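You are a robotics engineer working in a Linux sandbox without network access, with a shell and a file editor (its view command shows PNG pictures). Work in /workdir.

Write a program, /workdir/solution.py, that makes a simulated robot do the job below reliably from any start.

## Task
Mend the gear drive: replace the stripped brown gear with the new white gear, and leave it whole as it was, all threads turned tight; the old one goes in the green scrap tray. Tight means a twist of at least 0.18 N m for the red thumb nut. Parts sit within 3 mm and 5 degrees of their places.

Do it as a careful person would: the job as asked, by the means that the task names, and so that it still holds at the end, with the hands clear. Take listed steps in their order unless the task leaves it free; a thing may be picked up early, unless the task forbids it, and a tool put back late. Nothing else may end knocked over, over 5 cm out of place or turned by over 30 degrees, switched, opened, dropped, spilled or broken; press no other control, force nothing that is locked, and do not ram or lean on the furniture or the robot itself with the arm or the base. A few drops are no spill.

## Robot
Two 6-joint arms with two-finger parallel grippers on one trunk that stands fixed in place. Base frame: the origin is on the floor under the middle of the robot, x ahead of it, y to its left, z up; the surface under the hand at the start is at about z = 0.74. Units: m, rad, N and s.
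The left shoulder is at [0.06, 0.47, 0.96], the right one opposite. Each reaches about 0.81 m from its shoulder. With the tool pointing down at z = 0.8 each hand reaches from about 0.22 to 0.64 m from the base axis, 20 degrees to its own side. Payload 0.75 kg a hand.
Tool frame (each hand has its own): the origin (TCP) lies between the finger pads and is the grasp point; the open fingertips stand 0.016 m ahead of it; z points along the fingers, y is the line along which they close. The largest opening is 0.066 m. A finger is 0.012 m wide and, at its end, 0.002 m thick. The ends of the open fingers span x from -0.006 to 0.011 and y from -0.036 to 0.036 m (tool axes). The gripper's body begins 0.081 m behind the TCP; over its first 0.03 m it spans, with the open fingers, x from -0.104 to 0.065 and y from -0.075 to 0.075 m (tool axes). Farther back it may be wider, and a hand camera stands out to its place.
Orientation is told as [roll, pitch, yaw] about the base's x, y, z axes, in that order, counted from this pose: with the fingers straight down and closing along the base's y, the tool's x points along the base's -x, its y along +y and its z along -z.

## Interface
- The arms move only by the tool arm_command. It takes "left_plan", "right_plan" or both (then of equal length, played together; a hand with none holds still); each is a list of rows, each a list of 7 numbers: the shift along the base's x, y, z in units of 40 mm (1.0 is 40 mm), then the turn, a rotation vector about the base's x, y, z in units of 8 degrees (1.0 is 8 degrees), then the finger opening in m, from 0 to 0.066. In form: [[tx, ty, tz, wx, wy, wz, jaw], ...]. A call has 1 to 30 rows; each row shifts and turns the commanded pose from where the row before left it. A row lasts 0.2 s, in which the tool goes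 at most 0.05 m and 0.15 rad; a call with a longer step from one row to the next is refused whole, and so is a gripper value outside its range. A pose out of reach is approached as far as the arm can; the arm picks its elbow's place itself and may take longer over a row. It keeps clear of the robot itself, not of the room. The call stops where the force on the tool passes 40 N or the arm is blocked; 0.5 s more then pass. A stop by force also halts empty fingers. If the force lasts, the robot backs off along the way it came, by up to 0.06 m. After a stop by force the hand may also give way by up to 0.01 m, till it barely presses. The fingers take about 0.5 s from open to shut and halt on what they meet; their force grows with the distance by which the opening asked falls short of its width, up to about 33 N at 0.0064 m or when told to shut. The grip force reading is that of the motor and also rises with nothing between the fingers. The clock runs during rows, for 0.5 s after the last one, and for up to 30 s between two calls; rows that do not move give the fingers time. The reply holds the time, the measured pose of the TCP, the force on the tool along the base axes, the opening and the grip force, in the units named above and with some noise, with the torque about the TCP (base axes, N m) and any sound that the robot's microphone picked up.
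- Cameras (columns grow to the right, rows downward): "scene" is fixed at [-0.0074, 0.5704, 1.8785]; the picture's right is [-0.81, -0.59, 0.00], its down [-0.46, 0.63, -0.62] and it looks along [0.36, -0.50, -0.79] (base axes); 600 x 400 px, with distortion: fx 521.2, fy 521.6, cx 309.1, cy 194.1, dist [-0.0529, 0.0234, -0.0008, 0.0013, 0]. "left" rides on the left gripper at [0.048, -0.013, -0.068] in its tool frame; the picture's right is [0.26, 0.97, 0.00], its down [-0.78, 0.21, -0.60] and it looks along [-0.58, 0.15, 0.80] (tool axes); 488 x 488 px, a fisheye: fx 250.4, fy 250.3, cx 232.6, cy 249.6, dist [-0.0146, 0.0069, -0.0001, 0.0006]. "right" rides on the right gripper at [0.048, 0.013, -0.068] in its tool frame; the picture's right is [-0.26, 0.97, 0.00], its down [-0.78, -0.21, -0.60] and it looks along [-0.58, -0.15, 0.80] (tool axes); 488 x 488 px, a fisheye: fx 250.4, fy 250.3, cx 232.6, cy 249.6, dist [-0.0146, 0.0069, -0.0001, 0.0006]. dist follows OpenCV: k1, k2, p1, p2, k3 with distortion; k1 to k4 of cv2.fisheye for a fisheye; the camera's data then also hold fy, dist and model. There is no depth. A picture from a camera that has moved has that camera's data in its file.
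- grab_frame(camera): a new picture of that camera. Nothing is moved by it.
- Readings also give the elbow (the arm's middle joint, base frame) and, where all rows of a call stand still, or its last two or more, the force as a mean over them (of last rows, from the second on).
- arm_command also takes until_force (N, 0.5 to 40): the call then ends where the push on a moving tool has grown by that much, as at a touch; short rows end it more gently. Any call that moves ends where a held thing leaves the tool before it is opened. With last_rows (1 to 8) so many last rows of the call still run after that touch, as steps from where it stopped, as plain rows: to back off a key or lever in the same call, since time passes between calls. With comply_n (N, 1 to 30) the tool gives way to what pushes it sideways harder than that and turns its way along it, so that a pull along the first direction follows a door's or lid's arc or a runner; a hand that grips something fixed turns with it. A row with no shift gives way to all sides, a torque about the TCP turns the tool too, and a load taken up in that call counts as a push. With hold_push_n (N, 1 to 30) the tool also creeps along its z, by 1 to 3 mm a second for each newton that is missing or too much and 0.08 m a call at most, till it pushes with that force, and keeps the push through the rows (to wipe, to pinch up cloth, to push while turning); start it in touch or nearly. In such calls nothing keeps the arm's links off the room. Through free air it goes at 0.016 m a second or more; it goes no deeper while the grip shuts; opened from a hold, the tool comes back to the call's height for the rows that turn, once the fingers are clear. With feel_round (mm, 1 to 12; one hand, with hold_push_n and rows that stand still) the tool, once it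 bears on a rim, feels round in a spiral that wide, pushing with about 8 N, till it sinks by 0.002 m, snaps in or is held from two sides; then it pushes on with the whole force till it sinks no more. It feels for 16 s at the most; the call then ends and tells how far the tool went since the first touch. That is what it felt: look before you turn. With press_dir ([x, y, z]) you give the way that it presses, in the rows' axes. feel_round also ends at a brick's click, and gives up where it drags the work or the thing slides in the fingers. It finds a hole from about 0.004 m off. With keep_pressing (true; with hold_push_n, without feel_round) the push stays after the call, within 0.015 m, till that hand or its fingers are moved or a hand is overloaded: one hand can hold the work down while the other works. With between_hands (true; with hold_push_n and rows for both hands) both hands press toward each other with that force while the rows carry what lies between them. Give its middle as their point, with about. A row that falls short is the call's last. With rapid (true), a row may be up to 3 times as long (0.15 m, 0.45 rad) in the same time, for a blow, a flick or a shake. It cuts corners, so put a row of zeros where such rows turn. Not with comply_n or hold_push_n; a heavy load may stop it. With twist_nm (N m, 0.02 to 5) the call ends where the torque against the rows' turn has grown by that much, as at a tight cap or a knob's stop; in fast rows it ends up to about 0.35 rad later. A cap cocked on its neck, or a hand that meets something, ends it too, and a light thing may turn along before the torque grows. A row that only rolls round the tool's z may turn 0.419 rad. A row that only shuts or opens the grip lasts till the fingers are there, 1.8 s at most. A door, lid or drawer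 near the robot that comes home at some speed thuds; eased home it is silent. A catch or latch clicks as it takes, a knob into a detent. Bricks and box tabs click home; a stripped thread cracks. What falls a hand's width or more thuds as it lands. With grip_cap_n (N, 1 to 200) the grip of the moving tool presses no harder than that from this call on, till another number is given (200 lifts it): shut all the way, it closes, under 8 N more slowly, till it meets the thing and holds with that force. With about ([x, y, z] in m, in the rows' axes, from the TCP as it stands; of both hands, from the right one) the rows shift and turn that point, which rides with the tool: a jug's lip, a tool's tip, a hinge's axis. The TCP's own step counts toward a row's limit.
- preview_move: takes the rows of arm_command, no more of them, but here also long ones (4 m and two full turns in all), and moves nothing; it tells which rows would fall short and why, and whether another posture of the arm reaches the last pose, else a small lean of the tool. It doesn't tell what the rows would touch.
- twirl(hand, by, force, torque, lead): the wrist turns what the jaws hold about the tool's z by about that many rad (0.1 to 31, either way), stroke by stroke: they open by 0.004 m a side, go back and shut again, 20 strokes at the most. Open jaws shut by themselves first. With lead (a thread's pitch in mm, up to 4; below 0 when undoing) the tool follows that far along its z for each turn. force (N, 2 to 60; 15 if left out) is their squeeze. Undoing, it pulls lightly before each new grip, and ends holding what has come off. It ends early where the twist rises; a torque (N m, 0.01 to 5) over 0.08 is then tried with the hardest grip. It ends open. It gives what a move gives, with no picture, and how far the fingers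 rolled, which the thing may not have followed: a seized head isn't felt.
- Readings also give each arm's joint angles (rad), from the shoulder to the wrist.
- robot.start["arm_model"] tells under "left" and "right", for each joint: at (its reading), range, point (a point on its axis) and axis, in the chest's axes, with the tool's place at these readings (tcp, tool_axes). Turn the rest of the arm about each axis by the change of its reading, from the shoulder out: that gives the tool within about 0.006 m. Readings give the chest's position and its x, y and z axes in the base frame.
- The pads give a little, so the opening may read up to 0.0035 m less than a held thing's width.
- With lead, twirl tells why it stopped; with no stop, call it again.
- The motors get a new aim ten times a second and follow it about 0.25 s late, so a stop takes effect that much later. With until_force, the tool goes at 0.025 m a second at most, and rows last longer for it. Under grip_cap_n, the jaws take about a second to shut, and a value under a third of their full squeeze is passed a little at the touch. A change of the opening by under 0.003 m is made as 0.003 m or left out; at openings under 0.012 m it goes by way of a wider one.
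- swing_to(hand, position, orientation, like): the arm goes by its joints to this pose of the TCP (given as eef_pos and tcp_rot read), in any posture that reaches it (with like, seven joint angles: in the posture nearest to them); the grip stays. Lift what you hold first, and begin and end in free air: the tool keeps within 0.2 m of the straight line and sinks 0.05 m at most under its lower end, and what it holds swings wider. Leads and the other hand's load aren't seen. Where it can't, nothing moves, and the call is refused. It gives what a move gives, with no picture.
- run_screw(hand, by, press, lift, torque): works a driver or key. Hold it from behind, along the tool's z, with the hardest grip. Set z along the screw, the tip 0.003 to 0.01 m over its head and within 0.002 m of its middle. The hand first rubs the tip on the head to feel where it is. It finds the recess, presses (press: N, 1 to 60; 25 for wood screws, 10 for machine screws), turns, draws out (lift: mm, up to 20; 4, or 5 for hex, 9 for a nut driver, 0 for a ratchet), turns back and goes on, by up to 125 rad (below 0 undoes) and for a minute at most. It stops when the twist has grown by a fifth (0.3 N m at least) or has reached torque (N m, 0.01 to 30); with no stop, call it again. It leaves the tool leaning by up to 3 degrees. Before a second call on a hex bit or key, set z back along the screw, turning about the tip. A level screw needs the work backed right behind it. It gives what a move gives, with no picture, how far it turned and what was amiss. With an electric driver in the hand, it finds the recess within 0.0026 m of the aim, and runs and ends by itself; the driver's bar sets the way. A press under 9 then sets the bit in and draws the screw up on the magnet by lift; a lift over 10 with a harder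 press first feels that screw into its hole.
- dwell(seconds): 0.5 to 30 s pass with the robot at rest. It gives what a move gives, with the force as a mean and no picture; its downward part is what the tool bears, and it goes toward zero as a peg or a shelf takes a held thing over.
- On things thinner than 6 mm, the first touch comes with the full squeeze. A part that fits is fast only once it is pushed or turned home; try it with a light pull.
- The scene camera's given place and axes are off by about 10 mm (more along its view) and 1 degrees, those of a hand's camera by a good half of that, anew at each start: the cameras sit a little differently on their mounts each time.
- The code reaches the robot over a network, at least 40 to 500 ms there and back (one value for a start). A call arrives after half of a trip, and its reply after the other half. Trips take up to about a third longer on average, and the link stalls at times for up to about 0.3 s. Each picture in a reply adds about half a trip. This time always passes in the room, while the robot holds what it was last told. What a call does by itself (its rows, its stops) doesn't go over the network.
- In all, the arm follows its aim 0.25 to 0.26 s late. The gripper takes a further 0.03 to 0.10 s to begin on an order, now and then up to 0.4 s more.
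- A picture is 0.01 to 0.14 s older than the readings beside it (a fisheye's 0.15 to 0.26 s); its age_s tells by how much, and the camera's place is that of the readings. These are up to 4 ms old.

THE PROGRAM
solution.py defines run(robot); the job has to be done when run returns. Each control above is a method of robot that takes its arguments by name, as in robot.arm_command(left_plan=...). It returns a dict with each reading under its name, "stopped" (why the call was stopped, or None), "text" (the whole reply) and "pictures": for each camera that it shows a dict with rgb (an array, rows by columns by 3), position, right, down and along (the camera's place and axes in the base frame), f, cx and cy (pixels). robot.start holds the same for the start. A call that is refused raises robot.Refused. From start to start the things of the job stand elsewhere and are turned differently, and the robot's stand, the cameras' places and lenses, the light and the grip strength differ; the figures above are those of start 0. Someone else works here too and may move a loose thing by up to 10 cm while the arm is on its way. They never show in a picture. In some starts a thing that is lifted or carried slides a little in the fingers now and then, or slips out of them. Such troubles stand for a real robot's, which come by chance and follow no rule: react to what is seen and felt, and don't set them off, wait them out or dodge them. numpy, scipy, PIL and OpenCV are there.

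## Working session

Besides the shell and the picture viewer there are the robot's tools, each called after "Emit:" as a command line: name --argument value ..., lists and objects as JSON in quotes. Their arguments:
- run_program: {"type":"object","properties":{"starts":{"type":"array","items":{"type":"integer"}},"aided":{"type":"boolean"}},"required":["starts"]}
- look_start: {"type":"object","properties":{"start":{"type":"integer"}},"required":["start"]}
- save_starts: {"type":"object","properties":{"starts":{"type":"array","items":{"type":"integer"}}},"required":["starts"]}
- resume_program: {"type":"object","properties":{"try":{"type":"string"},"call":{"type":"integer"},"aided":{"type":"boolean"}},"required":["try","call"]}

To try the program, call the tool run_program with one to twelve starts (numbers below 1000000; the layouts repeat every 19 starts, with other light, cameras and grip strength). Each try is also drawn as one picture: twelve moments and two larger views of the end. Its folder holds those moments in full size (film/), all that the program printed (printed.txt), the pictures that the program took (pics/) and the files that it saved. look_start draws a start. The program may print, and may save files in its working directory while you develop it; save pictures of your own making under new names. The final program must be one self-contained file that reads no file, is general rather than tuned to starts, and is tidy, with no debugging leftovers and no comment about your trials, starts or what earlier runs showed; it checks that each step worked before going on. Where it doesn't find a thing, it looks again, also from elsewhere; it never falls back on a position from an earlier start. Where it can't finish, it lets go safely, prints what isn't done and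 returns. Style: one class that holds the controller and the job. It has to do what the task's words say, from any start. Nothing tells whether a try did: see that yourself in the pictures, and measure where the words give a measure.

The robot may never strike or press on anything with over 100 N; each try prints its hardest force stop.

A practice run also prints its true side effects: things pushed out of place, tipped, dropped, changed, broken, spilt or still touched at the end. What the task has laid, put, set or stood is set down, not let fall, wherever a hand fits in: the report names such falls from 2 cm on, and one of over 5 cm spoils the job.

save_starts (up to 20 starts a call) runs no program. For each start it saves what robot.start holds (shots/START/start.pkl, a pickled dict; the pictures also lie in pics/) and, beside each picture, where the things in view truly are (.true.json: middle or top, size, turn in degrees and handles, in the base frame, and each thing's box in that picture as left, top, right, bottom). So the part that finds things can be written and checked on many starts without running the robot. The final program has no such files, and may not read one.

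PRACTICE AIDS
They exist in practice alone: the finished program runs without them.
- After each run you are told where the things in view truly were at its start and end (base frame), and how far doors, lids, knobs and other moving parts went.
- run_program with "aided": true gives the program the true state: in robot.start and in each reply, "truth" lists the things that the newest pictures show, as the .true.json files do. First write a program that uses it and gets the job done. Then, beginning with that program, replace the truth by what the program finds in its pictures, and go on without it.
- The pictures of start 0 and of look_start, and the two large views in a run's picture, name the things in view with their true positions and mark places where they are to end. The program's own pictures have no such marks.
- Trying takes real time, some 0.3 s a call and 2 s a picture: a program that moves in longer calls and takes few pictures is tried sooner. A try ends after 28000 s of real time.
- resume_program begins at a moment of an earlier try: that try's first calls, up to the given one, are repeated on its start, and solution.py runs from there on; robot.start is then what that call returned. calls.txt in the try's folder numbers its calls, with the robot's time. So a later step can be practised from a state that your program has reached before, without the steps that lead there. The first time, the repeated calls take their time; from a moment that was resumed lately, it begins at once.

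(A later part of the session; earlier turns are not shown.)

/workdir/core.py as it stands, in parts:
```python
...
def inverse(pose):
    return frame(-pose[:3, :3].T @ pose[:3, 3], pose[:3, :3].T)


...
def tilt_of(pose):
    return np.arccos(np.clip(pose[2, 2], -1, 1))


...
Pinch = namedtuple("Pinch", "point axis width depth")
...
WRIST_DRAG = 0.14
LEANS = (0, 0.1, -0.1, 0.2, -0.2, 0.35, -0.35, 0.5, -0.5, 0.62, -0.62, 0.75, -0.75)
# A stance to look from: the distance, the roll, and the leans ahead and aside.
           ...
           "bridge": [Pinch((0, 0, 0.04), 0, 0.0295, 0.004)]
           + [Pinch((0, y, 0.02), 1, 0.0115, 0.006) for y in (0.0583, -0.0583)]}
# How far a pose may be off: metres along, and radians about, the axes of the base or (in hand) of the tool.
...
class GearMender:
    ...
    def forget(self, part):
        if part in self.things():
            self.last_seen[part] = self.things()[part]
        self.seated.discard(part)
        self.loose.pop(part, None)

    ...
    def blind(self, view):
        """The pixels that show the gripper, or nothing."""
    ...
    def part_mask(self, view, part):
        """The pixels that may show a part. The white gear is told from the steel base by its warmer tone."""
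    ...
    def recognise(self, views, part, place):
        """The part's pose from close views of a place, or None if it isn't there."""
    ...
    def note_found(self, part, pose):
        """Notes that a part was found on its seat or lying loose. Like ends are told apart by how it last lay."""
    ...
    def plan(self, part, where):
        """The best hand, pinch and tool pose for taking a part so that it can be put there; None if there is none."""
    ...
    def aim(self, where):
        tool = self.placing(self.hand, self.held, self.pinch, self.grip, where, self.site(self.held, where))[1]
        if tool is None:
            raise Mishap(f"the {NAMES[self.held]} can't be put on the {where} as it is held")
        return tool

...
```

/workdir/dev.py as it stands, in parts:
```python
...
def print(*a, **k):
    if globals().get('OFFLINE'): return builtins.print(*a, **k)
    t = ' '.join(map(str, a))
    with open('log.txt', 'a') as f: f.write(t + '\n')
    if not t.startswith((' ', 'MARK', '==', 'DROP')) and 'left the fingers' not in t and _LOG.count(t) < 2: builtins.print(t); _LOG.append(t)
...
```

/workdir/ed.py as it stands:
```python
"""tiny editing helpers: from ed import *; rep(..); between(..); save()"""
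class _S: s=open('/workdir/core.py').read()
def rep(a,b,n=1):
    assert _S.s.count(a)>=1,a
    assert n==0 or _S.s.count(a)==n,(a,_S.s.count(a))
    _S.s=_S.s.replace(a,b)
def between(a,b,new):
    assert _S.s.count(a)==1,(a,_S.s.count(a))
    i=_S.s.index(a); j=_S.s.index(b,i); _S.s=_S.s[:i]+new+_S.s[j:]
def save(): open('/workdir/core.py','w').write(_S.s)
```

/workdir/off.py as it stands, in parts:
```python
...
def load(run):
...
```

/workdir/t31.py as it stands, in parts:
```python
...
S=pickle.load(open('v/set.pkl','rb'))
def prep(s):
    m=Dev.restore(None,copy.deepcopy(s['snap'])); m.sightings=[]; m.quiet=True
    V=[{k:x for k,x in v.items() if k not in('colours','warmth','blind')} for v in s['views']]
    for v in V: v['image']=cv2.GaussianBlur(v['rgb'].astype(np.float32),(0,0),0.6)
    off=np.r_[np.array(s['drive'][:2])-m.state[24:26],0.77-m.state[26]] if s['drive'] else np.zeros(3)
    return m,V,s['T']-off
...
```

```bash
cd /workdir && sed -n 1240,1640p core.py
```

```text
            doubt = doubt_of(start, IN_HAND + [0.002 * (swing != 0), 0, 0, 0, 0, 0], pivot[:3, 3])
            found, share, _ = self.fit_part(view, part, inverse(mount) @ start, doubt, 6)
            if swing == 0 or length(difference(mount @ found, self.grip)[3:]) > 0.15:
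                merit = share + self.overlap(part, tool @ mount @ found, close_ups) + 0.08 * (swing == 0)
                results.append((merit, mount @ found))
        merit, found = max(results, key=lambda result: result[0])
        slid, swung = length(apply(found, point) - pivot[:3, 3]), length(difference(found, self.grip)[3:])
        self.tell_grip(results, slid, swung)
        if merit > 1.0 and (slid > 0.002 or swung > 0.06):
            self.grip = found

    # ------------------------------------------------------------ planning
    def grasps(self, part, pose):
        """All ways to take a part, as (cost, pinch, tool pose)."""
        for pinch in PINCHES[part]:
            angles = np.arange(24) * np.pi / 12 if pinch.axis is None else (np.array([0, 2]) + pinch.axis) * np.pi / 2
            for angle in angles:
                closing = pose[:3, :2] @ [np.cos(angle), np.sin(angle)]
                if abs(closing[2]) > (0.72 if pinch.axis is not None else 0.2):
                    continue
                down = closing * closing[2] - [0, 0, 1]
                down /= length(down)
                for lean in LEANS:
                    rotation = np.c_[np.cross(closing, down), closing, down] @ turn((0, -lean, 0))
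                    tool = frame(apply(pose, pinch.point), rotation) @ frame((-PAD_X, 0, -pinch.depth))
                    yield 1.5 * abs(lean) + 2 * abs(closing[2]) + 0.3 * (pinch is not PINCHES[part][0]), pinch, tool

    def free_spots(self, part):
        """Bare places on the table with their costs, the best first, and a map of the room round each cell."""
        free = self.bare & ~ndimage.binary_opening(self.covered, np.ones((3, 3)))
        free = ndimage.binary_closing(free, np.ones((3, 3))) & (self.heights(part) < self.table() + 0.001)
        room = ndimage.distance_transform_edt(free) * CELL
        seat = self.seat(part)[:3, 3]
        need = 0.02 + min(np.ptp(CLOUDS[part], axis=0)[:2]) / 2
        index = np.argwhere(room > need)
        places = MAP_CORNER + CELL * index
        reach = np.linalg.norm(places - self.arm[self.nearest_hand(seat)]["shoulder"][:2], axis=1)
        costs = (3 * np.linalg.norm(places - seat[:2], axis=1) + 10 * np.maximum(0, reach - 0.55)
                 - 8 * np.minimum(room[tuple(index.T)] - need, 0.015) + 0.12)
        spots = []
        while len(places) and len(spots) < 30:
            best = costs.argmin()
            spots.append((costs[best], places[best]))
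            apart = np.linalg.norm(places - places[best], axis=1) > 0.022
            places, costs = places[apart], costs[apart]
        return spots, room

    def site(self, part, where):
        """What placing a part needs to know: costs and places of its foot, the room round them, and the heights."""
        heights, room = self.heights(part), None
        if where == "table":
            spots, room = self.free_spots(part)
            spots = [(cost, np.r_[place, self.table()]) for cost, place in spots]
        elif where == "tray":
            spots = [(15 * np.hypot(x, y), apply(self.loose["tray"], (x, y, TRAY_FLOOR)))
                     for x, y in product((0, 0.007, -0.007), (0, 0.01, -0.01))]
        else:
            spots = [(0, self.seat(part)[:3, 3])]
        return sorted(spots, key=lambda spot: spot[0]), room, heights

    def placing(self, hand, part, pinch, grip, where, site, budget=np.inf):
        """The best tool pose for putting down a part that is held thus, as (cost, pose); the pose may be None."""
        spots, room, heights = site
        gripper, load = self.gripper_cloud(hand, opening_for(pinch)), CLOUDS[part]
        level = inverse(grip)[:3, :3]
        needed = np.arctan2(-grip[0, 2], -grip[2, 2])
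        yaws = np.arange(24) * np.pi / 12
        if where == "seat":
            if pinch is not PINCHES[part][0] or abs(needed) > 0.8:
                return budget, None
            leans, yaws = [needed], self.state[27] + (yaws if part in DRUMS else yaws[:1])
        else:
            leans = [lean for lean in (needed, *LEANS) if abs(lean) < 0.8]
        best = budget, None
        for lean in sorted(leans, key=lambda lean: abs(lean - needed)):
            held = frame(rotation=level @ turn((0, needed - lean, 0))) @ grip
            cloud = apply(held, load)
            middle = apply(held, MIDDLES[part])
            held = frame((-middle[0], -middle[1], -cloud[:, 2].min())) @ held
            tool = held @ inverse(grip)
            if apply(tool, gripper)[:, 2].min() < 0.0015 and where != "seat":
                continue
            base = 4 * abs(lean - needed) + abs(lean) + 10 * (np.ptp(cloud[:, 2]) > 0.1)
            for (cost, place), yaw in product(spots, yaws):
                if base + cost >= best[0]:
                    break
                shift = upright(*place, yaw)
                pose = shift @ tool
                if self.stretch(hand, pose) > REACH or self.clearance(heights, pose, gripper) < 0.001:
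                    continue
                if where != "seat" and self.clearance(heights, shift @ held, load) < -0.003:
                    continue
                if room is not None and room[self.cells(apply(shift @ held, load))].min() < 0.018:
                    continue
                top = raised(pose, max(0, 0.003 - self.clearance(heights, shift @ held, load)))
                if base + cost + max(0, self.stretch(hand, top) - 0.565) * 30 < best[0]:
                    total = base + cost + self.strain(hand, top)
                    best = (total, pose) if total < best[0] else best
        return best

    def plan(self, part, where):
        """The best hand, pinch and tool pose for taking a part so that it can be put there; None if there is none."""
        pose, site, heights = self.things()[part], self.site(part, where), self.heights(part)
        lift = max(0, 0.003 - self.clearance(site[2], pose, CLOUDS[part]))
        options = []
        for (cost, pinch, tool), hand in product(list(self.grasps(part, pose)), HANDS):
            stretch = self.stretch(hand, raised(tool, lift))
            if stretch < REACH:
                options.append((cost + 0.2 * (hand != self.hand), max(0, stretch - 0.565) * 30, hand, pinch, tool))
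        best, placings = (np.inf, None), {}
        for cost, least, hand, pinch, tool in sorted(options, key=lambda option: option[0] + option[1]):
            grip = inverse(tool) @ pose
            key = hand, pinch.point, pinch.axis is None or grip[1, pinch.axis] > 0, *grip[[0, 2], 2].round(1)
            if cost + least + placings.get(key, 0) >= best[0]:
                continue
            gripper = self.gripper_cloud(hand, opening_for(pinch))
            if self.clearance(heights, tool, gripper) < 0.001 or any(
                    inside(part, apply(inverse(pose) @ backed(tool, distance), gripper), 0.0005)
                    for distance in (0, 0.005, 0.01, 0.02, 0.03)):
                continue
            cost += self.strain(hand, raised(tool, lift))
            if cost < best[0]:
                if key not in placings:
                    placings[key] = self.placing(hand, part, pinch, grip, where, site, best[0] - cost + 0.5)[0]
                if cost + placings[key] < best[0]:
                    best = cost + placings[key], (hand, pinch, tool)
        return best[1]

    # ------------------------------------------------------------ handling
    def lift_clear(self):
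        """Draws the hand, and what it holds, straight up off the shafts."""
        if self.move(self.within_reach(self.hand, self.clear_of(self.tool(), 0.008)), stride=0.006):
            raise Mishap("the hand is held down")

    def pick(self, part, hand, pinch, tool):
        self.use(hand)
        grip = inverse(tool) @ self.things()[part]
        self.set_jaw(opening_for(pinch))
        self.travel(self.clear_of(backed(tool, 0.045), 0.012))
        view = self.look()
        if part in self.seated:
            self.sight_drive(view)
        self.confirm(view, part)
        tool = self.things()[part] @ inverse(grip)
        self.descend(backed(tool, distance) for distance in (0.03, 0.018))
        if part not in self.seated:
            self.confirm(self.look(), part)
            tool = self.things()[part] @ inverse(grip)
        stages = [backed(tool, distance) for distance in (0.009, 0.004, 0)]
        if not self.descend(stages, until_force=20) and self.tool()[2, 3] > tool[2, 3] + 0.004:
            self.forget(part)
            raise Mishap(f"the fingers met something over the {NAMES[part]}")
        self.settle(tool, near=0.0015)
        grip = inverse(self.tool()) @ self.things()[part]
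        grip[1, 3] -= apply(grip, pinch.point)[1]
        self.forget(part)
        if abs(self.set_jaw(0) - pinch.width) > 0.003:
            raise Mishap(f"the fingers missed the {NAMES[part]}")
        self.held, self.pinch, self.grip = part, pinch, grip
        self.lift_clear()

    def let_go(self):
        self.held = None
        self.set_jaw(opening_for(self.pinch))
        self.move(self.within_reach(self.hand, backed(self.tool(), 0.045)), stride=0.01)

    def aim(self, where):
        tool = self.placing(self.hand, self.held, self.pinch, self.grip, where, self.site(self.held, where))[1]
        if tool is None:
            raise Mishap(f"the {NAMES[self.held]} can't be put on the {where} as it is held")
        return tool

    def put(self, where):
        """Carries the held part to a bare spot, the tray or its seat, lowers it till it bears and lets go."""
        part = self.held
        if part == "nut" and where == "seat":
            self.nut_rise = THREAD
        tool = self.aim(where)
        for _ in range(3):
            self.travel(self.clear_of(tool, 0.02))
            view, before = self.look(), tool
            self.check_grip(view)
            if where == "tray":
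                self.confirm(view, "tray")
            tool = self.aim(where)
            if length(difference(tool, before)[:3]) < 0.008 and length(difference(tool, before)[3:]) < 0.2:
                break
        hover = self.within_reach(self.hand, self.clear_of(tool, 0.003))
        self.descend(raised(hover, height) for height in ((0.011, 0.005, 0) if where == "seat" else (0.008, 0)))
        self.settle(hover, near=0.001 if where == "seat" else 0.003)
        for force in (12, 18):
            self.move(raised(tool, -0.003), stride=0.004, until_force=force)
            if self.tool()[2, 3] < tool[2, 3] + (0.0015 if force < 15 else 0.005):
                break
        else:
            if where == "table":
                self.bare[self.cells(apply(tool @ self.grip, CLOUDS[part]))] = False
            self.lift_clear()
            raise Mishap(f"the {NAMES[part]} did not go all the way down")
        pose = self.tool() @ self.grip
        self.last_seen[part] = pose
        self.let_go()
        if where == "seat":
            self.seated.add(part)
        elif tilt_of(pose) < 0.6:
            self.loose[part] = self.laid_flat(part, pose)
        else:
            return
        self.confirm(self.look(), part)

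    def arrived(self, part, where):
        if where == "seat":
            return part in self.seated and (part != "nut" or self.nut_twist >= TIGHT)
        if part not in self.loose:
            return False
        pose = self.loose[part]
        if where == "table":
            return tilt_of(pose) < 0.03 and pose[2, 3] < self.table() + 0.005
        cloud = apply(inverse(self.loose["tray"]) @ pose, CLOUDS[part])
        return (np.abs(cloud[:, :2]).max(0) < [0.05, 0.055]).all() and cloud[:, 2].min() < TRAY_FLOOR + 0.006

    def take(self, part, where):
        """Picks a part up for its place or, if it must be stood up or gripped anew first, for the table."""
        ready = where != "seat" or tilt_of(self.things()[part]) < 0.03
        for goal in dict.fromkeys((where if ready else "table", "table")):
            plan = self.plan(part, goal)
            if plan:
                self.pick(part, *plan)
                return goal
        self.forget(part)
        raise Mishap(f"the fingers can't get at the {NAMES[part]}")

    def bring(self, part, where):
        """Does whatever is next for a part till it is seen to be where it belongs."""
        goal, misses = where, 0
        for _ in range(MOST_MOVES):
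            if self.held:
                misses += 1
                self.attempt(self.put, "table" if misses > 2 or goal == "tray" and goal not in self.loose else goal)
                continue
            for needed in ("tray", part) if where == "tray" else (part,):
                if needed not in self.things():
                    self.search(needed)
            if self.arrived(part, where):
                return
            goal, misses = where, 0
            if part == "nut" and part in self.seated:
                self.attempt(self.screw_down if where == "seat" else self.unscrew)
            else:
                goal = self.attempt(self.take, part, where) or "table"
        raise Unfinished(f"the {NAMES[part]} would not go where it belongs")

    def attempt(self, step, *arguments):
        """Gives what a step gives. After a mishap it tells of it, backs off and gives None."""
        try:
            return step(*arguments)
        except Mishap as trouble:
            print(f"Mishap: {trouble}.")
        try:
            if not self.held and self.jaw[self.hand] == 0:
                self.set_jaw(opening_for(self.pinch))
            self.move(self.within_reach(self.hand, self.clear_of(raised(self.tool(), 0.01), 0.01)), stride=0.008)
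        except Mishap as trouble:
            print(f"Mishap: {trouble}.")
        return None

    # ------------------------------------------------------------ the thumb nut
    def on_nut(self, yaw, rise):
        """The tool's pose round the nut. Near the end of the arm's reach it leans a little, alike at every yaw."""
        pinch, middle = PINCHES["nut"][0], apply(self.drive(), np.add(SEATS["nut"], PINCHES["nut"][0].point))
        held, facing = frame((-PAD_X, 0, -pinch.depth)), pointing(self.bearing(self.hand, middle))
        lean = self.within_reach(self.hand, raised(frame(middle, facing) @ held, THREAD))[:3, :3] @ facing.T
        return raised(frame(middle, lean @ pointing(yaw)) @ held, rise)

    def reach_nut(self):
        """Brings the nearer hand's open fingers round the nut. Gives the yaw in the middle of its wrist's range."""
        self.use(self.nearest_hand(self.seat("nut")[:3, 3]))
        self.pinch, middle = PINCHES["nut"][0], self.bearing(self.hand, self.seat("nut")[:3, 3])
        if self.on_nut(middle, 0)[2, 2] > -np.cos(0.15):
            raise Unfinished("the red thumb nut is out of reach")
        self.set_jaw(opening_for(self.pinch))
        self.travel(self.on_nut(middle, self.nut_rise + 0.035))
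        view = self.look()
        self.sight_drive(view)
        self.confirm(view, "nut")
        if not self.descend(self.on_nut(middle, self.nut_rise + height) for height in (0.02, 0.008, 0)):
            raise Mishap("the fingers met something over the red thumb nut")
        joints = self.read_joints(self.hand)
        return middle - joints[5] * self.forward(self.hand, joints)[1][5, 5], middle

    def roll(self, start, end, rises, step, **options):
        count = int(abs(end - start) / step) + 1
        path = [self.on_nut(start + share * (end - start), rises[0] + share * (rises[1] - rises[0]))
                for share in np.arange(1, count + 1) / count]
        return self.follow(path, rest=1, rapid=True, **options)

    def grip_nut(self, now, yaw):
        """Opens, rolls from one yaw to the other and grips the nut there."""
        self.set_jaw(opening_for(self.pinch))
        self.roll(now, yaw, [self.nut_rise] * 2, 0.4)
        self.settle(self.on_nut(yaw, self.nut_rise), near=0.0012)
        if abs(self.set_jaw(0) - self.pinch.width) > 0.003:
            raise Mishap("the fingers missed the red thumb nut")

    def nut_is_free(self):
        """Pulls lightly on the gripped nut. If it comes up, it is in hand."""
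        tool, pull = self.tool(), np.array([0, 0, 0.006, 0, 0, 0])
        self.play([pull, pull], 1)
        if self.tool()[2, 3] < tool[2, 3] + 0.002:
            self.play([-pull, -pull])
            return False
        self.forget("nut")
        self.held, self.grip = "nut", inverse(tool) @ frame(apply(tool, (PAD_X, 0, self.pinch.depth))) @ frame(
            np.negative(self.pinch.point))
        self.lift_clear()
        return True

    def unscrew(self):
        middle, yaw = self.reach_nut()
        lead = PITCH * ROLL_LIMIT / np.pi
        for _ in range(2 * THREAD_TURNS + 4):
            self.grip_nut(yaw, middle - ROLL_LIMIT)
            yaw, rises = middle + ROLL_LIMIT, (self.nut_rise, min(self.nut_rise + lead, THREAD))
            if self.roll(middle - ROLL_LIMIT, yaw, rises, 0.3):
                raise Mishap("the red thumb nut would not turn")
            self.nut_rise = rises[1]
            if self.nut_rise >= THREAD and self.nut_is_free():
                return
        raise Unfinished("the red thumb nut would not come off")

    def twist(self):
        return self.reply[self.hand + "_moment"][2]

    def screw_down(self):
        """Runs the nut down its thread till it is snug, and tightens it."""
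        middle, yaw = self.reach_nut()
        lead, drags = PITCH * ROLL_LIMIT / np.pi, []
        for stroke in range(2 * THREAD_TURNS):
            self.grip_nut(yaw, middle + ROLL_LIMIT)
            press = 0.001 * (stroke == 0)
            rises = self.nut_rise - press, max(self.nut_rise - lead, 0) - press
            snug = self.roll(middle + ROLL_LIMIT, middle - ROLL_LIMIT, rises, 0.3, twist_nm=0.16)
            yaw = middle + (self.tool_yaw() - middle + np.pi) % (2 * np.pi) - np.pi
            self.nut_rise = max(0, self.nut_rise - PITCH * (middle + ROLL_LIMIT - yaw) / (2 * np.pi))
            if not snug:
                drags.append(self.twist())
            elif self.nut_rise < 2 * PITCH:
                self.nut_rise = 0.0
                self.tighten(yaw, max(yaw, middle - 1.5), np.median(drags or [WRIST_DRAG]))
                return
            if stroke == 1 and self.nut_is_free():
                raise Mishap("the red thumb nut did not take on its thread")
        self.forget("nut")
        raise Mishap("the red thumb nut does not get snug")

    def tighten(self, now, yaw, drag):
        """Grips the snug nut anew and turns it by little steps till it bears well over the twist that is asked."""
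        self.grip_nut(now, yaw)
        borne = 0.0
        for _ in range(12):
            self.play([np.array([0, 0, 0, 0, 0, -0.06])], 3)
            borne = max(borne, self.twist() - drag)
            if borne > 1.6 * TIGHT:
                break
        self.let_go()
        self.confirm(self.look(), "nut")
        self.nut_twist = borne if borne > 1.2 * TIGHT else 0.0

    def tool_yaw(self):
        return np.arctan2(-self.tool()[0, 1], self.tool()[1, 1])

    # ------------------------------------------------------------ the job
    def leave(self):
        """Sets down whatever is still in hand, and takes both hands clear."""
        for _ in range(3):
            if self.held:
                self.attempt(self.put, "table")
        if self.held:
            self.attempt(lambda: self.move(raised(self.tool(), self.table() - self.tool()[2, 3]), until_force=15))
        if 0 in self.jaw.values():
            self.attempt(self.let_go)
        for hand in sorted(HANDS, key=lambda other: other != self.hand):
            self.attempt(self.withdraw, hand)

    def mend(self):
        steps = list(STEPS)
        try:
            self.prepare()
            while steps:
                self.bring(*steps[0])
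                del steps[0]
                if len(steps) == 1:
                    self.forget("tray")
                    self.forget("brown")
            print(f"The drive is mended and the old gear is in the tray. The nut bore about {self.nut_twist:.2f} N m.")
        except Unfinished as reason:
            print(f"Giving up: {reason}.")
            for part, where in dict(steps).items():
                print(f"Not done: the {NAMES[part]} is not known to be {PLACES[where]}.")
        self.leave()
```

```bash
cd /workdir && cat dev.py drop.py full.py t31.py t32.py t35.py lg.sh
```

```text
import pickle, os, sys, time, copy, traceback
np.set_printoptions(precision=4, suppress=True, linewidth=170)
import builtins
_LOG = []
def print(*a, **k):
    if globals().get('OFFLINE'): return builtins.print(*a, **k)
    t = ' '.join(map(str, a))
    with open('log.txt', 'a') as f: f.write(t + '\n')
    if not t.startswith((' ', 'MARK', '==', 'DROP')) and 'left the fingers' not in t and _LOG.count(t) < 2: builtins.print(t); _LOG.append(t)
BOXMID = {n: (c.min(0) + c.max(0)) / 2 for n, c in CLOUDS.items()}
K = np.array([1e3, 1e3, 1e3, 57.3, 57.3, 57.3])
class Dev(GearMender):
    draw = True
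    def note(self, what, view, pose, edges, share, before=None):
        if getattr(self, 'quiet', False): return
        self.count = getattr(self, 'count', 0) + 1
        d = '' if before is None else (twist_of(inverse(before) @ pose) * K).round(1)
        print(f'    fit {self.count} v{view.get("n")} {what} n={len(edges)} share={share:.2f} {d}')
        if self.draw:
            im = cv2.resize(view['rgb'][..., ::-1], None, fx=2, fy=2, interpolation=cv2.INTER_CUBIC)
            for u in self.project(view, apply(pose, edges[:, :3])):
                cv2.circle(im, (int((2 * u[0] + .5) * 8), int((2 * u[1] + .5) * 8)), 8, (0, 255, 0), -1, cv2.LINE_AA, 3)
            os.makedirs('fits', exist_ok=True); cv2.imwrite(f'fits/{self.count:03d}_{what}.jpg', im)
    def tell(self, part, pose, overlap, share, merit):
        print(f'   = {part} mid {apply(pose, BOXMID[part]).round(4)} tilt {np.degrees(tilt_of(pose)):.0f} iou {overlap:.2f} share {share:.2f}', '' if merit is None else f'merit {merit:.2f}', self.true(part))
    def true(self, part):
        for t in self.reply.get('truth', []):
            if NAMES[part].split()[0] in t['name'] and NAMES[part].split()[-1] in t['name'] and 'centre' in t and 'blue tray' not in t['name']: return f"T {t['centre']} {t['yaw']} {t['tilt']}"
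        return ''
    def snap(self):
        r = self.robot.grab_frame(camera=self.hand)
        if 'truth' in r: self.reply = dict(self.reply, truth=r['truth'])
        v = self.view_of(self.hand, r['pictures'][self.hand])
        self.views = getattr(self, 'views', []); v['n'] = len(self.views)
        self.views.append(({k: x for k, x in v.items() if k != 'image'}, self.snapshot(False)))
        return v
    def snapshot(self, full=True):
        keys = [k for k in self.__dict__ if k not in ('robot', 'views', 'reply', 'moves') and (full or k != 'sightings')]
        d = copy.deepcopy({k: self.__dict__[k] for k in keys})
        d['reply'] = {k: x for k, x in self.reply.items() if k not in ('pictures', 'text')}
        d['pinch'] = None if self.pinch is None else tuple(self.pinch)
        d['bare'] = np.packbits(self.bare); d['covered'] = np.packbits(self.covered)
        return d
    def mark(self, name):
        pickle.dump(self.snapshot(), open(f'mark_{name}.pkl', 'wb')); print('MARK', name, 't', self.reply['time_s'])
    def dump(self):
        pickle.dump(getattr(self, 'views', []), open('views.pkl', 'wb')); pickle.dump(getattr(self, 'moves', []), open('moves.pkl', 'wb'))
    @classmethod
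    def restore(cls, robot, path):
        s = cls.__new__(cls); s.__dict__.update(pickle.load(open(path, 'rb')) if isinstance(path, str) else path); s.robot = robot
        if robot is not None: s.reply = robot.start
        s.__dict__.setdefault('nut_twist', 0.0); s.last_seen = {k: p if p.shape == (4, 4) else frame(p) for k, p in s.last_seen.items()}
        if s.pinch is not None: s.pinch = next((p for ps in PINCHES.values() for p in ps if p.point == s.pinch[0]), Pinch(*s.pinch))
        s.bare, s.covered = (np.unpackbits(a).reshape(MAP_SHAPE).astype(bool) for a in (s.bare, s.covered))
        return s
    def show(self, tag='', goal=None):
        r = self.reply; T = self.tool(); h = self.hand
        e = '' if goal is None else 'err ' + str((difference(goal, T) * K).round(1))
        print('  ', tag, 't', r['time_s'], h, (apply(inverse(self.drive()), T[:3, 3]) * 1e3).round(1), e, 'F', r[h + '_force'], 'Mz', r[h + '_moment'][2], 'g', r[h + '_grip_width'], r[h + '_finger_force'], self.true('nut') if 'nut' in self.seated and self.pinch is PINCHES['nut'][0] else '')
    def said(self):
        known = ('time_s', 'left_', 'right_', 'chest', 'left joints', 'right joints')
        print('   said:', [l for l in self.reply['text'].split('\n') if not l.startswith(known)])
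    def call(self, control, **arguments):
        try: return super().call(control, **arguments)
        finally:
            s = self.reply.get('stopped')
            if s: print('   STOP t', self.reply['time_s'], s[:110])
    def set_jaw(self, opening):
        before = self.jaw[self.hand]; w = super().set_jaw(opening)
        if before != opening and (opening == 0 or before == 0): self.show('shut' if opening == 0 else 'open')
        return w
    def plan(self, part, where):
        t = time.process_time(); p = super().plan(part, where)
        print(f'  plan {part}->{where} {time.process_time()-t:.1f}s', p and (p[0], p[1].point, 'z', p[2][:3, 2].round(2), 'y', p[2][:3, 1].round(2), round(self.stretch(p[0], p[2]), 3)))
        return p
    def aim(self, where):
        t = super().aim(where); P = t @ self.grip
        print(f'  aim {where}', P[:3, 3].round(4), 'tilt %.0f' % np.degrees(tilt_of(P)), 'z', t[:3, 2].round(2), 'grip', (apply(self.grip, self.pinch.point) * 1e3).round(1), 'pitch %.1f' % np.degrees(np.arctan2(-self.grip[0, 2], -self.grip[2, 2])))
        return t
    def bring(self, part, where):
        print('==', part, where); self.mark(f'{part}_{where}'); super().bring(part, where)
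    def nut_is_free(self):
        self.show('before pull'); r = super().nut_is_free(); self.show(f'after pull {r}'); return r
    def play(self, steps, rest=0, **o):
        r = super().play(steps, rest, **o)
        if len(steps) == 1 and not o and self.jaw[self.hand] == 0 and not self.held: self.show('  play ' + str((steps[0] * K).round(1)))
        return r
    def roll(self, *a, **o):
        r = super().roll(*a, **o)
        if self.jaw[self.hand] == 0: self.show(f'rolled yaw {self.tool_yaw():.2f}')
        return r
    def tell_grip(self, results, slid, swung):
        print('   grip merits', np.round([r[0] for r in results], 2), 'slid %.1f swung %.1f' % (slid * 1e3, swung * 57.3))
    def check_grip(self, view):
        self.quiet = True; super().check_grip(view); self.quiet = False
        P = inverse(self.mount(self.hand)) @ self.grip; E = self.outline(self.held, P)
        self.note('held', view, P, E[self.visible(view, apply(P, E[:, :3]), self.in_camera(view))], 0)
    def follow(self, path, rest=2, **o):
        h = self.hand; q0 = self.read_joints(h); lag0 = self.lag[h].copy(); q = q0; Q = []
        for p in path: q = self.solve(h, p, q + self.offsets(h))[0] - self.offsets(h); Q.append(q)
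        n = len(getattr(self, 'sent', [])); r = super().follow(path, rest, **o)
        self.moves = getattr(self, 'moves', []); self.moves.append(dict(h=h, q0=q0, lag0=lag0, Q=np.array(Q), q1=self.read_joints(h), stop=r, o=o, t=self.reply['time_s'], held=self.held, jaw=self.jaw[h], F=self.reply[h + '_force']))
        return r
    def settle(self, goal, near, tries=6):
        e0 = difference(goal, self.tool()); t0 = self.reply['time_s']; super().settle(goal, near, tries)
        print('     settle', (e0 * K).round(1), '->', (difference(goal, self.tool()) * K).round(1)[:3], '%.1fs' % (self.reply['time_s'] - t0))
    def unscrew(self):
        self.mark('unscrew'); return super().unscrew()
    def screw_down(self):
        self.mark('screw'); return super().screw_down()
def guarded(m, job):
    try: job()
    except Exception: print(traceback.format_exc()[-700:])
    finally: m.dump(); m.mark('end')
class Dropper(Dev):
    def put(self, where):
        part = self.held
        if part in self.drops:
            self.drops.remove(part); R = self.rng; h = self.hand
            tool = self.aim('table'); goal = self.clear_of(tool, 0.03)
            self.travel(goal)
            for spin in (1.25, 1.1, 0.9, 0.7):
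                s = R.choice([-1, 1]) * spin
                axes = [[s, 0, 0], [-s, 0, 0]] + ([] if part == 'bridge' else [[0, s, 0], [0, -s, 0]])
                T = [goal @ frame(rotation=turn(a)) for a in axes]
                T = [self.clear_of(raised(t, -0.05), 0.012) for t in T]
                T = sorted([t for t in T if self.posture(h, t) is not None], key=lambda t: t[2, 3])
                if T: self.travel(T[0]); break
            print(f'DROP {part} at {self.tool()[:3, 3].round(3)} tilt {np.degrees(tilt_of(self.tool() @ self.grip)):.0f}')
            self.robot.arm_command(**{h + '_plan': [[0, 0, 0, 0, 0, 0, 0.066]]})
            self.robot.arm_command(**{h + '_plan': [[0, 0, 0.5, 0, 0, 0, 0.066]] * 3})
            self.play([], 4)
        return super().put(where)
def run(robot):
    m = Dropper(robot); m.drops = ['white', 'nut', 'bridge', 'black', 'brown']
    m.rng = np.random.default_rng(int(abs(sum(robot.start['left_eef_pos']) + sum(robot.start['right_eef_pos'])) * 1e4))
    def job():
        m.prepare()
        for part, where in STEPS[:4] + (('white', 'table'),):
            try:
                if part == 'white': m.attempt(m.take, 'white', 'table')
                m.bring(part, where); print(' OK', part, m.reply['time_s'])
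            except Unfinished as e:
                print('FAILED', part, e); m.leave(); m.held = None
        m.leave()
    guarded(m, job)
def run(robot):
    m = Dev(robot); guarded(m, m.mend)
from off import *
import sys
from multiprocessing import Pool
S=pickle.load(open('v/set.pkl','rb'))
def prep(s):
    m=Dev.restore(None,copy.deepcopy(s['snap'])); m.sightings=[]; m.quiet=True
    V=[{k:x for k,x in v.items() if k not in('colours','warmth','blind')} for v in s['views']]
    for v in V: v['image']=cv2.GaussianBlur(v['rgb'].astype(np.float32),(0,0),0.6)
    off=np.r_[np.array(s['drive'][:2])-m.state[24:26],0.77-m.state[26]] if s['drive'] else np.zeros(3)
    return m,V,s['T']-off
def one(n):
    cv2.setNumThreads(1)
    s=S[n]; m,V,T=prep(s); part=s['part']; R=[]; m.tell=lambda *a:R.append(a)
    there=length(s['mid']-T)<0.04 or part=='white' and s['run']<'018' and n in (1,17,26,27)
    t=time.process_time(); p=m.recognise(V,part,s['mid']+[0.004,-0.003,0.003]); t=time.process_time()-t; R.sort(key=lambda a:-a[4])
    e=[m.camera(v)[:3,3]-s['mid'] for v in V]; ang=np.degrees(np.arccos(e[0]@e[1]/length(e[0])/length(e[1])))
    b=R[0] if R else (part,np.eye(4),0,0,0); err=(apply(b[1],BOXMID[part])-T)*1e3; tl=np.degrees(tilt_of(b[1]))
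    dt=abs(tl-s['tilt']); dt=min(dt,abs(180-tl-s['tilt'])) if part=='black' else dt
    ok=(p is None) if not there else (p is not None and length(err)<7 and dt<12)
    return ok,there,s['tilt'],b[4],t,f"{n} {'ok ' if ok else 'BAD'} {s['run'][2:]} {part} {s['ij']} {'' if there else 'ABSENT'} ang {ang:.0f} Ttilt {s['tilt']:.0f} got {tl:.0f} err {err.round()} {np.round(b[2:],2)} t {t:.1f}"
if __name__=='__main__':
    ids=[int(a) for a in sys.argv[1:]] or range(len(S))
    with Pool(os.cpu_count()) as P: O=P.map(one,ids,1)
    for o in O:
        if not o[0] or (o[1] and o[2]>5) or sys.argv[1:]: print(o[-1])
    print(sum(o[0] for o in O),'of',len(O),'min upright merit',np.sort([o[3] for o in O if o[1] and o[2]<5])[:5].round(2),'max absent',np.sort([o[3] for o in O if not o[1]])[-4:].round(2),'mean t',np.mean([o[4] for o in O]).round(1))
# show top hypotheses of set items as overlays
from t31 import *
rows=[]
for n in map(int,sys.argv[2:]):
    s=S[n]; m,V,T=prep(s); part=s['part']; R=[]; m.tell=lambda *a:R.append(a)
    m.recognise(V,part,s['mid']+[0.004,-0.003,0.003]); R.sort(key=lambda a:-a[4]); row=[]; shownp=[]
    for b in R:
        if any(length(difference(b[1],o)[:3])<0.003 and b[1][:3,2]@o[:3,2]>0.98 for o in shownp): continue
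        shownp.append(b[1])
        print(n,part,'Ttilt',s['tilt'],'tilt %.0f'%np.degrees(tilt_of(b[1])),((apply(b[1],BOXMID[part])-T)*1e3).round(),np.round(b[2:],2))
        if len(shownp)>int(sys.argv[1]): continue
        for v in V:
            c=inverse(m.camera(v)); P=c@b[1]; r=int(250*RADII[part]/length(apply(c,T))*1.25)
            row.append(cv2.resize(overlay(m,v,P,shown(m,v,part,P),around(m,v,apply(c,T),r),f=max(2,160//r)),(320,320)))
    rows.append(np.hstack(row+[row[0]*0]*(2*int(sys.argv[1])-len(row))))
cv2.imwrite('v/a.png',np.vstack(rows))
from t31 import *
for n in map(int,sys.argv[1:]):
    s=S[n]; m,V,T=prep(s); part=s['part']; R=[]; m.tell=lambda *a:R.append(a)
    p=m.recognise(V,part,s['mid']); print(n,part,max(r[4] for r in R))
    if p is None: continue
    m.last_seen.setdefault(part,p); m.note_found(part,p); print(m.loose[part].round(3)); m.plan(part,'table')
    if '-v' in os.environ.get('V',''):
      pose=m.loose[part]; H=m.heights(part)
      for cost,pinch,tool in m.grasps(part,pose):
        g=m.gripper_cloud('left',opening_for(pinch))
        st=min(m.stretch(h,tool) for h in HANDS)
        if st<REACH: print(pinch.point,tool[:3,2].round(2),'st %.3f'%st,'clr %.1f'%(1e3*m.clearance(H,tool,g)),[int(inside(part,apply(inverse(pose)@raised(tool,h),g),0.0005)) for h in (0,.005,.01,.02,.03)])
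#!/bin/bash
# lg.sh run  : digest of the log
grep -E "^DROP|^ OK|^FAILED|^Mishap|^Giving|^==|plan|aim|merit -?[01]" runs/$1/log.txt | awk '/merit -?[01]/{m=$0; sub(/.*merit /,"",m); split(m,a," "); if(bl==""||a[1]>best){best=a[1]; bl=$0}; next} {if(bl!=""){print bl; bl="";best=0}; print}' | sed 's/array//g; s/  */ /g' | cut -c1-140 | uniq
```

```bash
cd /workdir && export OMP_NUM_THREADS=1 && python t32.py 2 135 136 170 171 2>&1 | head -40
```

```text
135 bridge Ttilt 90.0 tilt 90 [ 0.  2. -0.] [0.63 0.78 1.51]
135 bridge Ttilt 90.0 tilt 103 [-0. -2.  6.] [0.62 0.52 1.14]
135 bridge Ttilt 90.0 tilt 62 [-0.  2.  8.] [0.5  0.46 0.96]
135 bridge Ttilt 90.0 tilt 62 [-0.  4.  6.] [0.49 0.41 0.72]
136 bridge Ttilt 90.0 tilt 90 [-1.  1. -0.] [0.63 0.83 1.55]
136 bridge Ttilt 90.0 tilt 109 [-1.  5.  6.] [0.62 0.58 1.2 ]
136 bridge Ttilt 90.0 tilt 110 [ 1. 11. -5.] [0.44 0.5  0.7 ]
170 bridge Ttilt 90.0 tilt 90 [-1.  0. -0.] [0.45 0.46 1.01]
Traceback (most recent call last):
  File "/workdir/t32.py", line 15, in <module>
    rows.append(np.hstack(row+[row[0]*0]*(2*int(sys.argv[1])-len(row))))
                               ~~~^^^
IndexError: list index out of range
```

View /workdir/v/a.png

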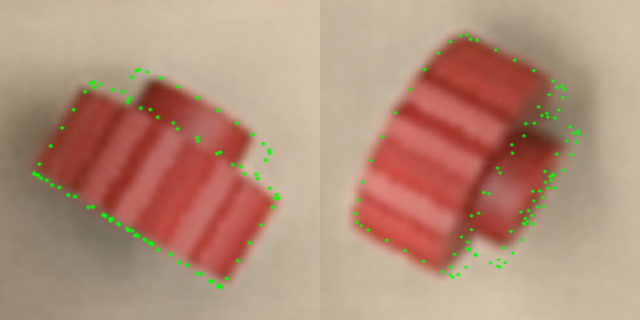

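```bash
cd /workdir && export OMP_NUM_THREADS=1 && cat > t36.py <<'E'
from t31 import *
rows=[]
for n in map(int,sys.argv[1:]):
    s=S[n]; m,V,T=prep(s); part=s['part']; row=[]
    for v in V:
        im=v['rgb'][...,::-1].copy(); k=m.part_mask(v,part)>0
        im2=im.copy(); im2[k]=(0,255,255); im2[m.blind(v)]//=2
        row+= [cv2.resize(im,(366,366)),cv2.resize(im2,(366,366))]
    rows.append(np.hstack(row))
cv2.imwrite('v/a.png',np.vstack(rows))
E
python t36.py 135 170 188
```

```text
(no output)
```

View /workdir/v/a.png

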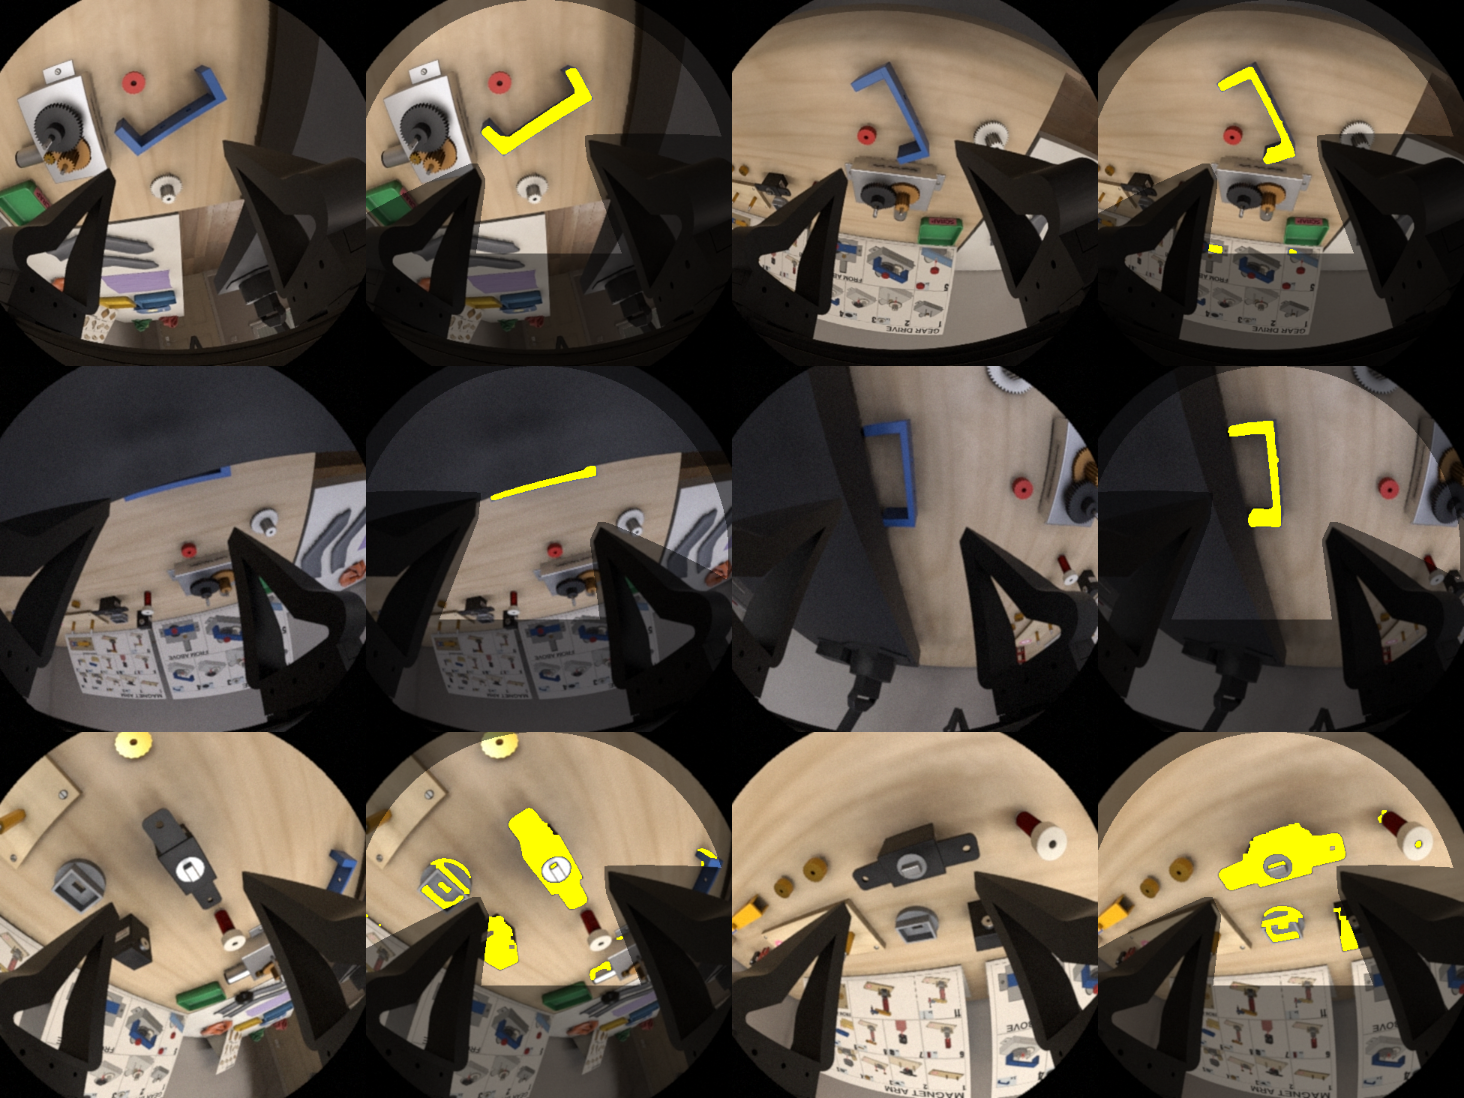

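```bash
cd /workdir && cp core.py core_v4.py && export OMP_NUM_THREADS=1 && python - <<'E'
from ed import *
rep("[Pinch((0, y, 0.02), 1, 0.0115, 0.006) for y in (0.0583, -0.0583)]}","[Pinch((x, y, 0.015), 1, 0.0115, 0.008) for x in (0.006, -0.006) for y in (0.0583, -0.0583)]}")
rep("0.62, -0.62, 0.75, -0.75)","0.62, -0.62, 0.75, -0.75, 0.87, -0.87)")
rep("if abs(lean) < 0.8]","if abs(lean) < 0.9]")
save()
E
cat > t37.py <<'E'
# plan + placing for set items: tilt that results
from t31 import *
for n in map(int,sys.argv[1:]):
    s=S[n]; m,V,T=prep(s); part=s['part']; R=[]; m.tell=lambda *a:R.append(a)
    p=m.recognise(V,part,s['mid'])
    if p is None: print(n,part,'not recognised'); continue
    m.last_seen.setdefault(part,p); m.note_found(part,p); pl=m.plan(part,'table')
    if pl is None: continue
    m.hand,m.pinch,tool=pl; m.held=part; m.grip=inverse(tool)@m.loose[part]; print(n,part,'tilt %.0f'%np.degrees(tilt_of(m.loose[part])),m.loose[part][:3,3].round(3)); m.forget(part); m.aim('table')
E
cat off.py | head -20; python - <<'E'
import pickle
S=pickle.load(open('/workdir/v/set.pkl','rb'))
print([(i,s['part'],round(s['tilt'])) for i,s in enumerate(S) if s['tilt']>5 and abs(s['mid']-s['T']).max()<0.04])
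E
```

```text
"""offline helpers"""
import pickle, numpy as np, cv2, os
OFFLINE=True
exec(open('/workdir/core.py').read()); exec(open('/workdir/dev.py').read())
from plot import grid
from ld import bgr, zoom
Dev.draw=False
def load(run):
    out=[]
    for i,(v,s) in enumerate(pickle.load(open(f'/workdir/runs/{run}/views.pkl','rb'))):
        v=dict(v); v['image']=cv2.GaussianBlur(v['rgb'].astype(np.float32),(0,0),0.6); v['n']=i
        if 'bare' not in s:   # old format
            z=np.packbits(np.zeros(MAP_SHAPE,bool)); s.update(bare=z,covered=z,pinch=None,held=None,grip=None,hand=v['hand'],nut_rise=0.0,last_seen={},calibrated={v['hand']},resting=set())
            for a in s['arm'].values(): a.update(shoulder=a['points'][1],wrist=apply(inverse(a['tool']),a['points'][4]))
        m=Dev.restore(None,s); m.sightings=[]
        out.append((m,v))
    return out
def overlay(m,v,pose,edges,box,f=4,g=0.7,col=(0,255,0)):
    im=zoom(bgr(v,g),*box,f,step=0)
    for u in m.project(v,apply(pose,edges[:,:3])):
[(80, 'nut', 180), (81, 'bridge', 50), (82, 'bridge', 50), (83, 'bridge', 50), (84, 'black', 138), (92, 'nut', 90), (105, 'black', 120), (108, 'brown', 42), (109, 'brown', 42), (110, 'brown', 42), (121, 'nut', 180), (127, 'white', 180), (128, 'white', 180), (129, 'white', 180), (132, 'nut', 180), (133, 'nut', 90), (134, 'bridge', 180), (135, 'bridge', 90), (136, 'bridge', 90), (137, 'bridge', 90), (138, 'bridge', 90), (139, 'bridge', 90), (140, 'bridge', 90), (141, 'bridge', 90), (142, 'bridge', 90), (143, 'bridge', 90), (144, 'bridge', 90), (150, 'nut', 127), (151, 'nut', 90), (152, 'bridge', 90), (153, 'bridge', 90), (154, 'bridge', 90), (155, 'bridge', 90), (156, 'bridge', 90), (157, 'bridge', 90), (158, 'bridge', 90), (159, 'bridge', 90), (160, 'bridge', 90), (161, 'bridge',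 90), (162, 'bridge', 90), (164, 'black', 180), (170, 'bridge', 90), (171, 'bridge', 90), (177, 'bridge', 90), (178, 'bridge', 90), (179, 'bridge', 90), (180, 'bridge', 90), (181, 'bridge', 90), (182, 'bridge', 90), (183, 'bridge', 90), (184, 'bridge', 90), (185, 'bridge', 90), (186, 'bridge', 90), (189, 'black', 132), (190, 'black', 138), (192, 'black', 138)]
```

```bash
cd /workdir && export OMP_NUM_THREADS=1 && nproc && for ids in "134 135" "137 140" "152 155" "160 177" "180 185" "81 84" "105 108" "189 190 192"; do python t37.py $ids > v/o_${ids// /_}.txt 2>&1 & done; wait; cat v/o_*.txt | cut -c1-170; rm v/o_*.txt
```

```text
1
105 black not recognised
  plan brown->table 2.3s ('left', (0, 0, 0.02), 'z', array([ 0.17,  0.  , -0.98]), 'y', array([0.98, 0.01, 0.17]), 0.556)
108 brown tilt 43 [0.436 0.046 0.756]
  aim table [ 0.3175 -0.13    0.739 ] tilt 0 z [ 0.47 -0.47 -0.74] grip [ 3.5  0.  10. ] pitch 42.1
  plan bridge->table 8.8s ('right', (0.006, -0.0583, 0.015), 'z', array([-0.42,  0.24, -0.88]), 'y', array([-0.5 , -0.87,  0.  ]), 0.463)
134 bridge tilt 180 [ 0.309 -0.022  0.782]
  aim table [ 0.3176 -0.1191  0.7663] tilt 108 z [-0.18 -0.66 -0.73] grip [3.5 0.  8. ] pitch -151.3
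  plan bridge->table 3.2s ('right', (0.006, -0.0583, 0.015), 'z', array([ 0.17, -0.3 , -0.94]), 'y', array([-0.87, -0.5 ,  0.  ]), 0.478)
135 bridge tilt 90 [ 0.313 -0.067  0.753]
  aim table [ 0.2978 -0.0442  0.7434] tilt 20 z [-0.38  0.66 -0.64] grip [ 3.5 -0.   8. ] pitch 69.8
  plan bridge->table 3.6s ('right', (0.006, 0.0583, 0.015), 'z', array([ 0.06,  0.19, -0.98]), 'y', array([ 0.95, -0.31, -0.  ]), 0.361)
137 bridge tilt 90 [ 0.316 -0.12   0.753]
  aim table [ 0.3263 -0.1582  0.7455] tilt 29 z [-0.2  -0.74 -0.64] grip [ 3.5 -0.   8. ] pitch 78.5
  plan bridge->table 3.7s ('right', (0.006, -0.0583, 0.015), 'z', array([ 0.1 ,  0.33, -0.94]), 'y', array([ 0.96, -0.28, -0.  ]), 0.381)
140 bridge tilt 90 [ 0.317 -0.117  0.753]
  aim table [ 0.3702 -0.1873  0.7434] tilt 20 z [-0.74 -0.2  -0.64] grip [3.5 0.  8. ] pitch 69.8
  plan bridge->table 4.2s ('right', (-0.006, -0.0583, 0.015), 'z', array([-0.31,  0.15, -0.94]), 'y', array([ 0.44,  0.9 , -0.  ]), 0.422)
152 bridge tilt 90 [ 0.25  -0.035  0.753]
  aim table [ 0.3075 -0.1794  0.7429] tilt 20 z [-0.   -0.76 -0.64] grip [ 3.5 -0.   8. ] pitch 69.9
  plan bridge->table 2.9s ('right', (-0.006, 0.0583, 0.015), 'z', array([ 0.06,  0.19, -0.98]), 'y', array([ 0.95, -0.3 , -0.  ]), 0.392)
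155 bridge tilt 90 [ 0.307 -0.126  0.753]
  aim table [ 0.3573 -0.2125  0.7449] tilt 29 z [-0.76  0.   -0.64] grip [3.5 0.  8. ] pitch 78.4
  plan bridge->table 3.3s ('right', (-0.006, 0.0583, 0.015), 'z', array([ 0.05,  0.19, -0.98]), 'y', array([ 0.97, -0.26, -0.  ]), 0.388)
160 bridge tilt 90 [ 0.304 -0.135  0.753]
  aim table [ 0.3573 -0.2125  0.7449] tilt 29 z [-0.76  0.   -0.64] grip [3.5 0.  8. ] pitch 78.4
177 bridge not recognised
  plan bridge->table 3.1s ('right', (0.006, 0.0583, 0.015), 'z', array([ 0.3 , -0.17, -0.94]), 'y', array([ 0.5 ,  0.87, -0.  ]), 0.559)
180 bridge tilt 90 [ 0.301 -0.039  0.754]
  aim table [ 0.2861 -0.0335  0.746 ] tilt 27 z [-0.18  0.66 -0.73] grip [3.5 0.  8. ] pitch -69.8
  plan bridge->table 3.2s ('right', (0.006, -0.0583, 0.015), 'z', array([ 0.3 , -0.17, -0.94]), 'y', array([ 0.5 ,  0.87, -0.  ]), 0.445)
185 bridge tilt 90 [ 0.3   -0.038  0.754]
  aim table [ 0.2865 -0.0375  0.746 ] tilt 27 z [-0.68  0.   -0.73] grip [ 3.5 -0.   8. ] pitch -69.8
  plan black->table 0.3s ('left', (0, 0, 0.031), 'z', array([-0.  ,  0.35, -0.94]), 'y', array([-0.99,  0.15,  0.06]), 0.534)
189 black tilt 49 [0.515 0.247 0.749]
  aim table [0.3878 0.2086 0.7425] tilt 19 z [-0.74  0.2  -0.64] grip [ 3.5 -0.  10. ] pitch 68.6
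190 black not recognised
192 black not recognised
  plan bridge->table 0.3s ('left', (-0.006, -0.0583, 0.015), 'z', array([-0.05, -0.2 , -0.98]), 'y', array([ 0.99,  0.1 , -0.07]), 0.518)
81 bridge tilt 49 [0.431 0.043 0.772]
  aim table [0.3231 0.055  0.7424] tilt 18 z [ 0.68  0.   -0.73] grip [ 3.5 -0.   8. ] pitch 60.7
  plan black->table 2.3s ('right', (0, 0, 0.031), 'z', array([-0.01,  0.  , -1.  ]), 'y', array([-0.87,  0.49,  0.01]), 0.261)
84 black tilt 45 [ 0.237 -0.256  0.749]
  aim table [ 0.3325 -0.095   0.7379] tilt 0 z [ 0.35 -0.61 -0.71] grip [ 3.5 -0.  10. ] pitch -45.1
```

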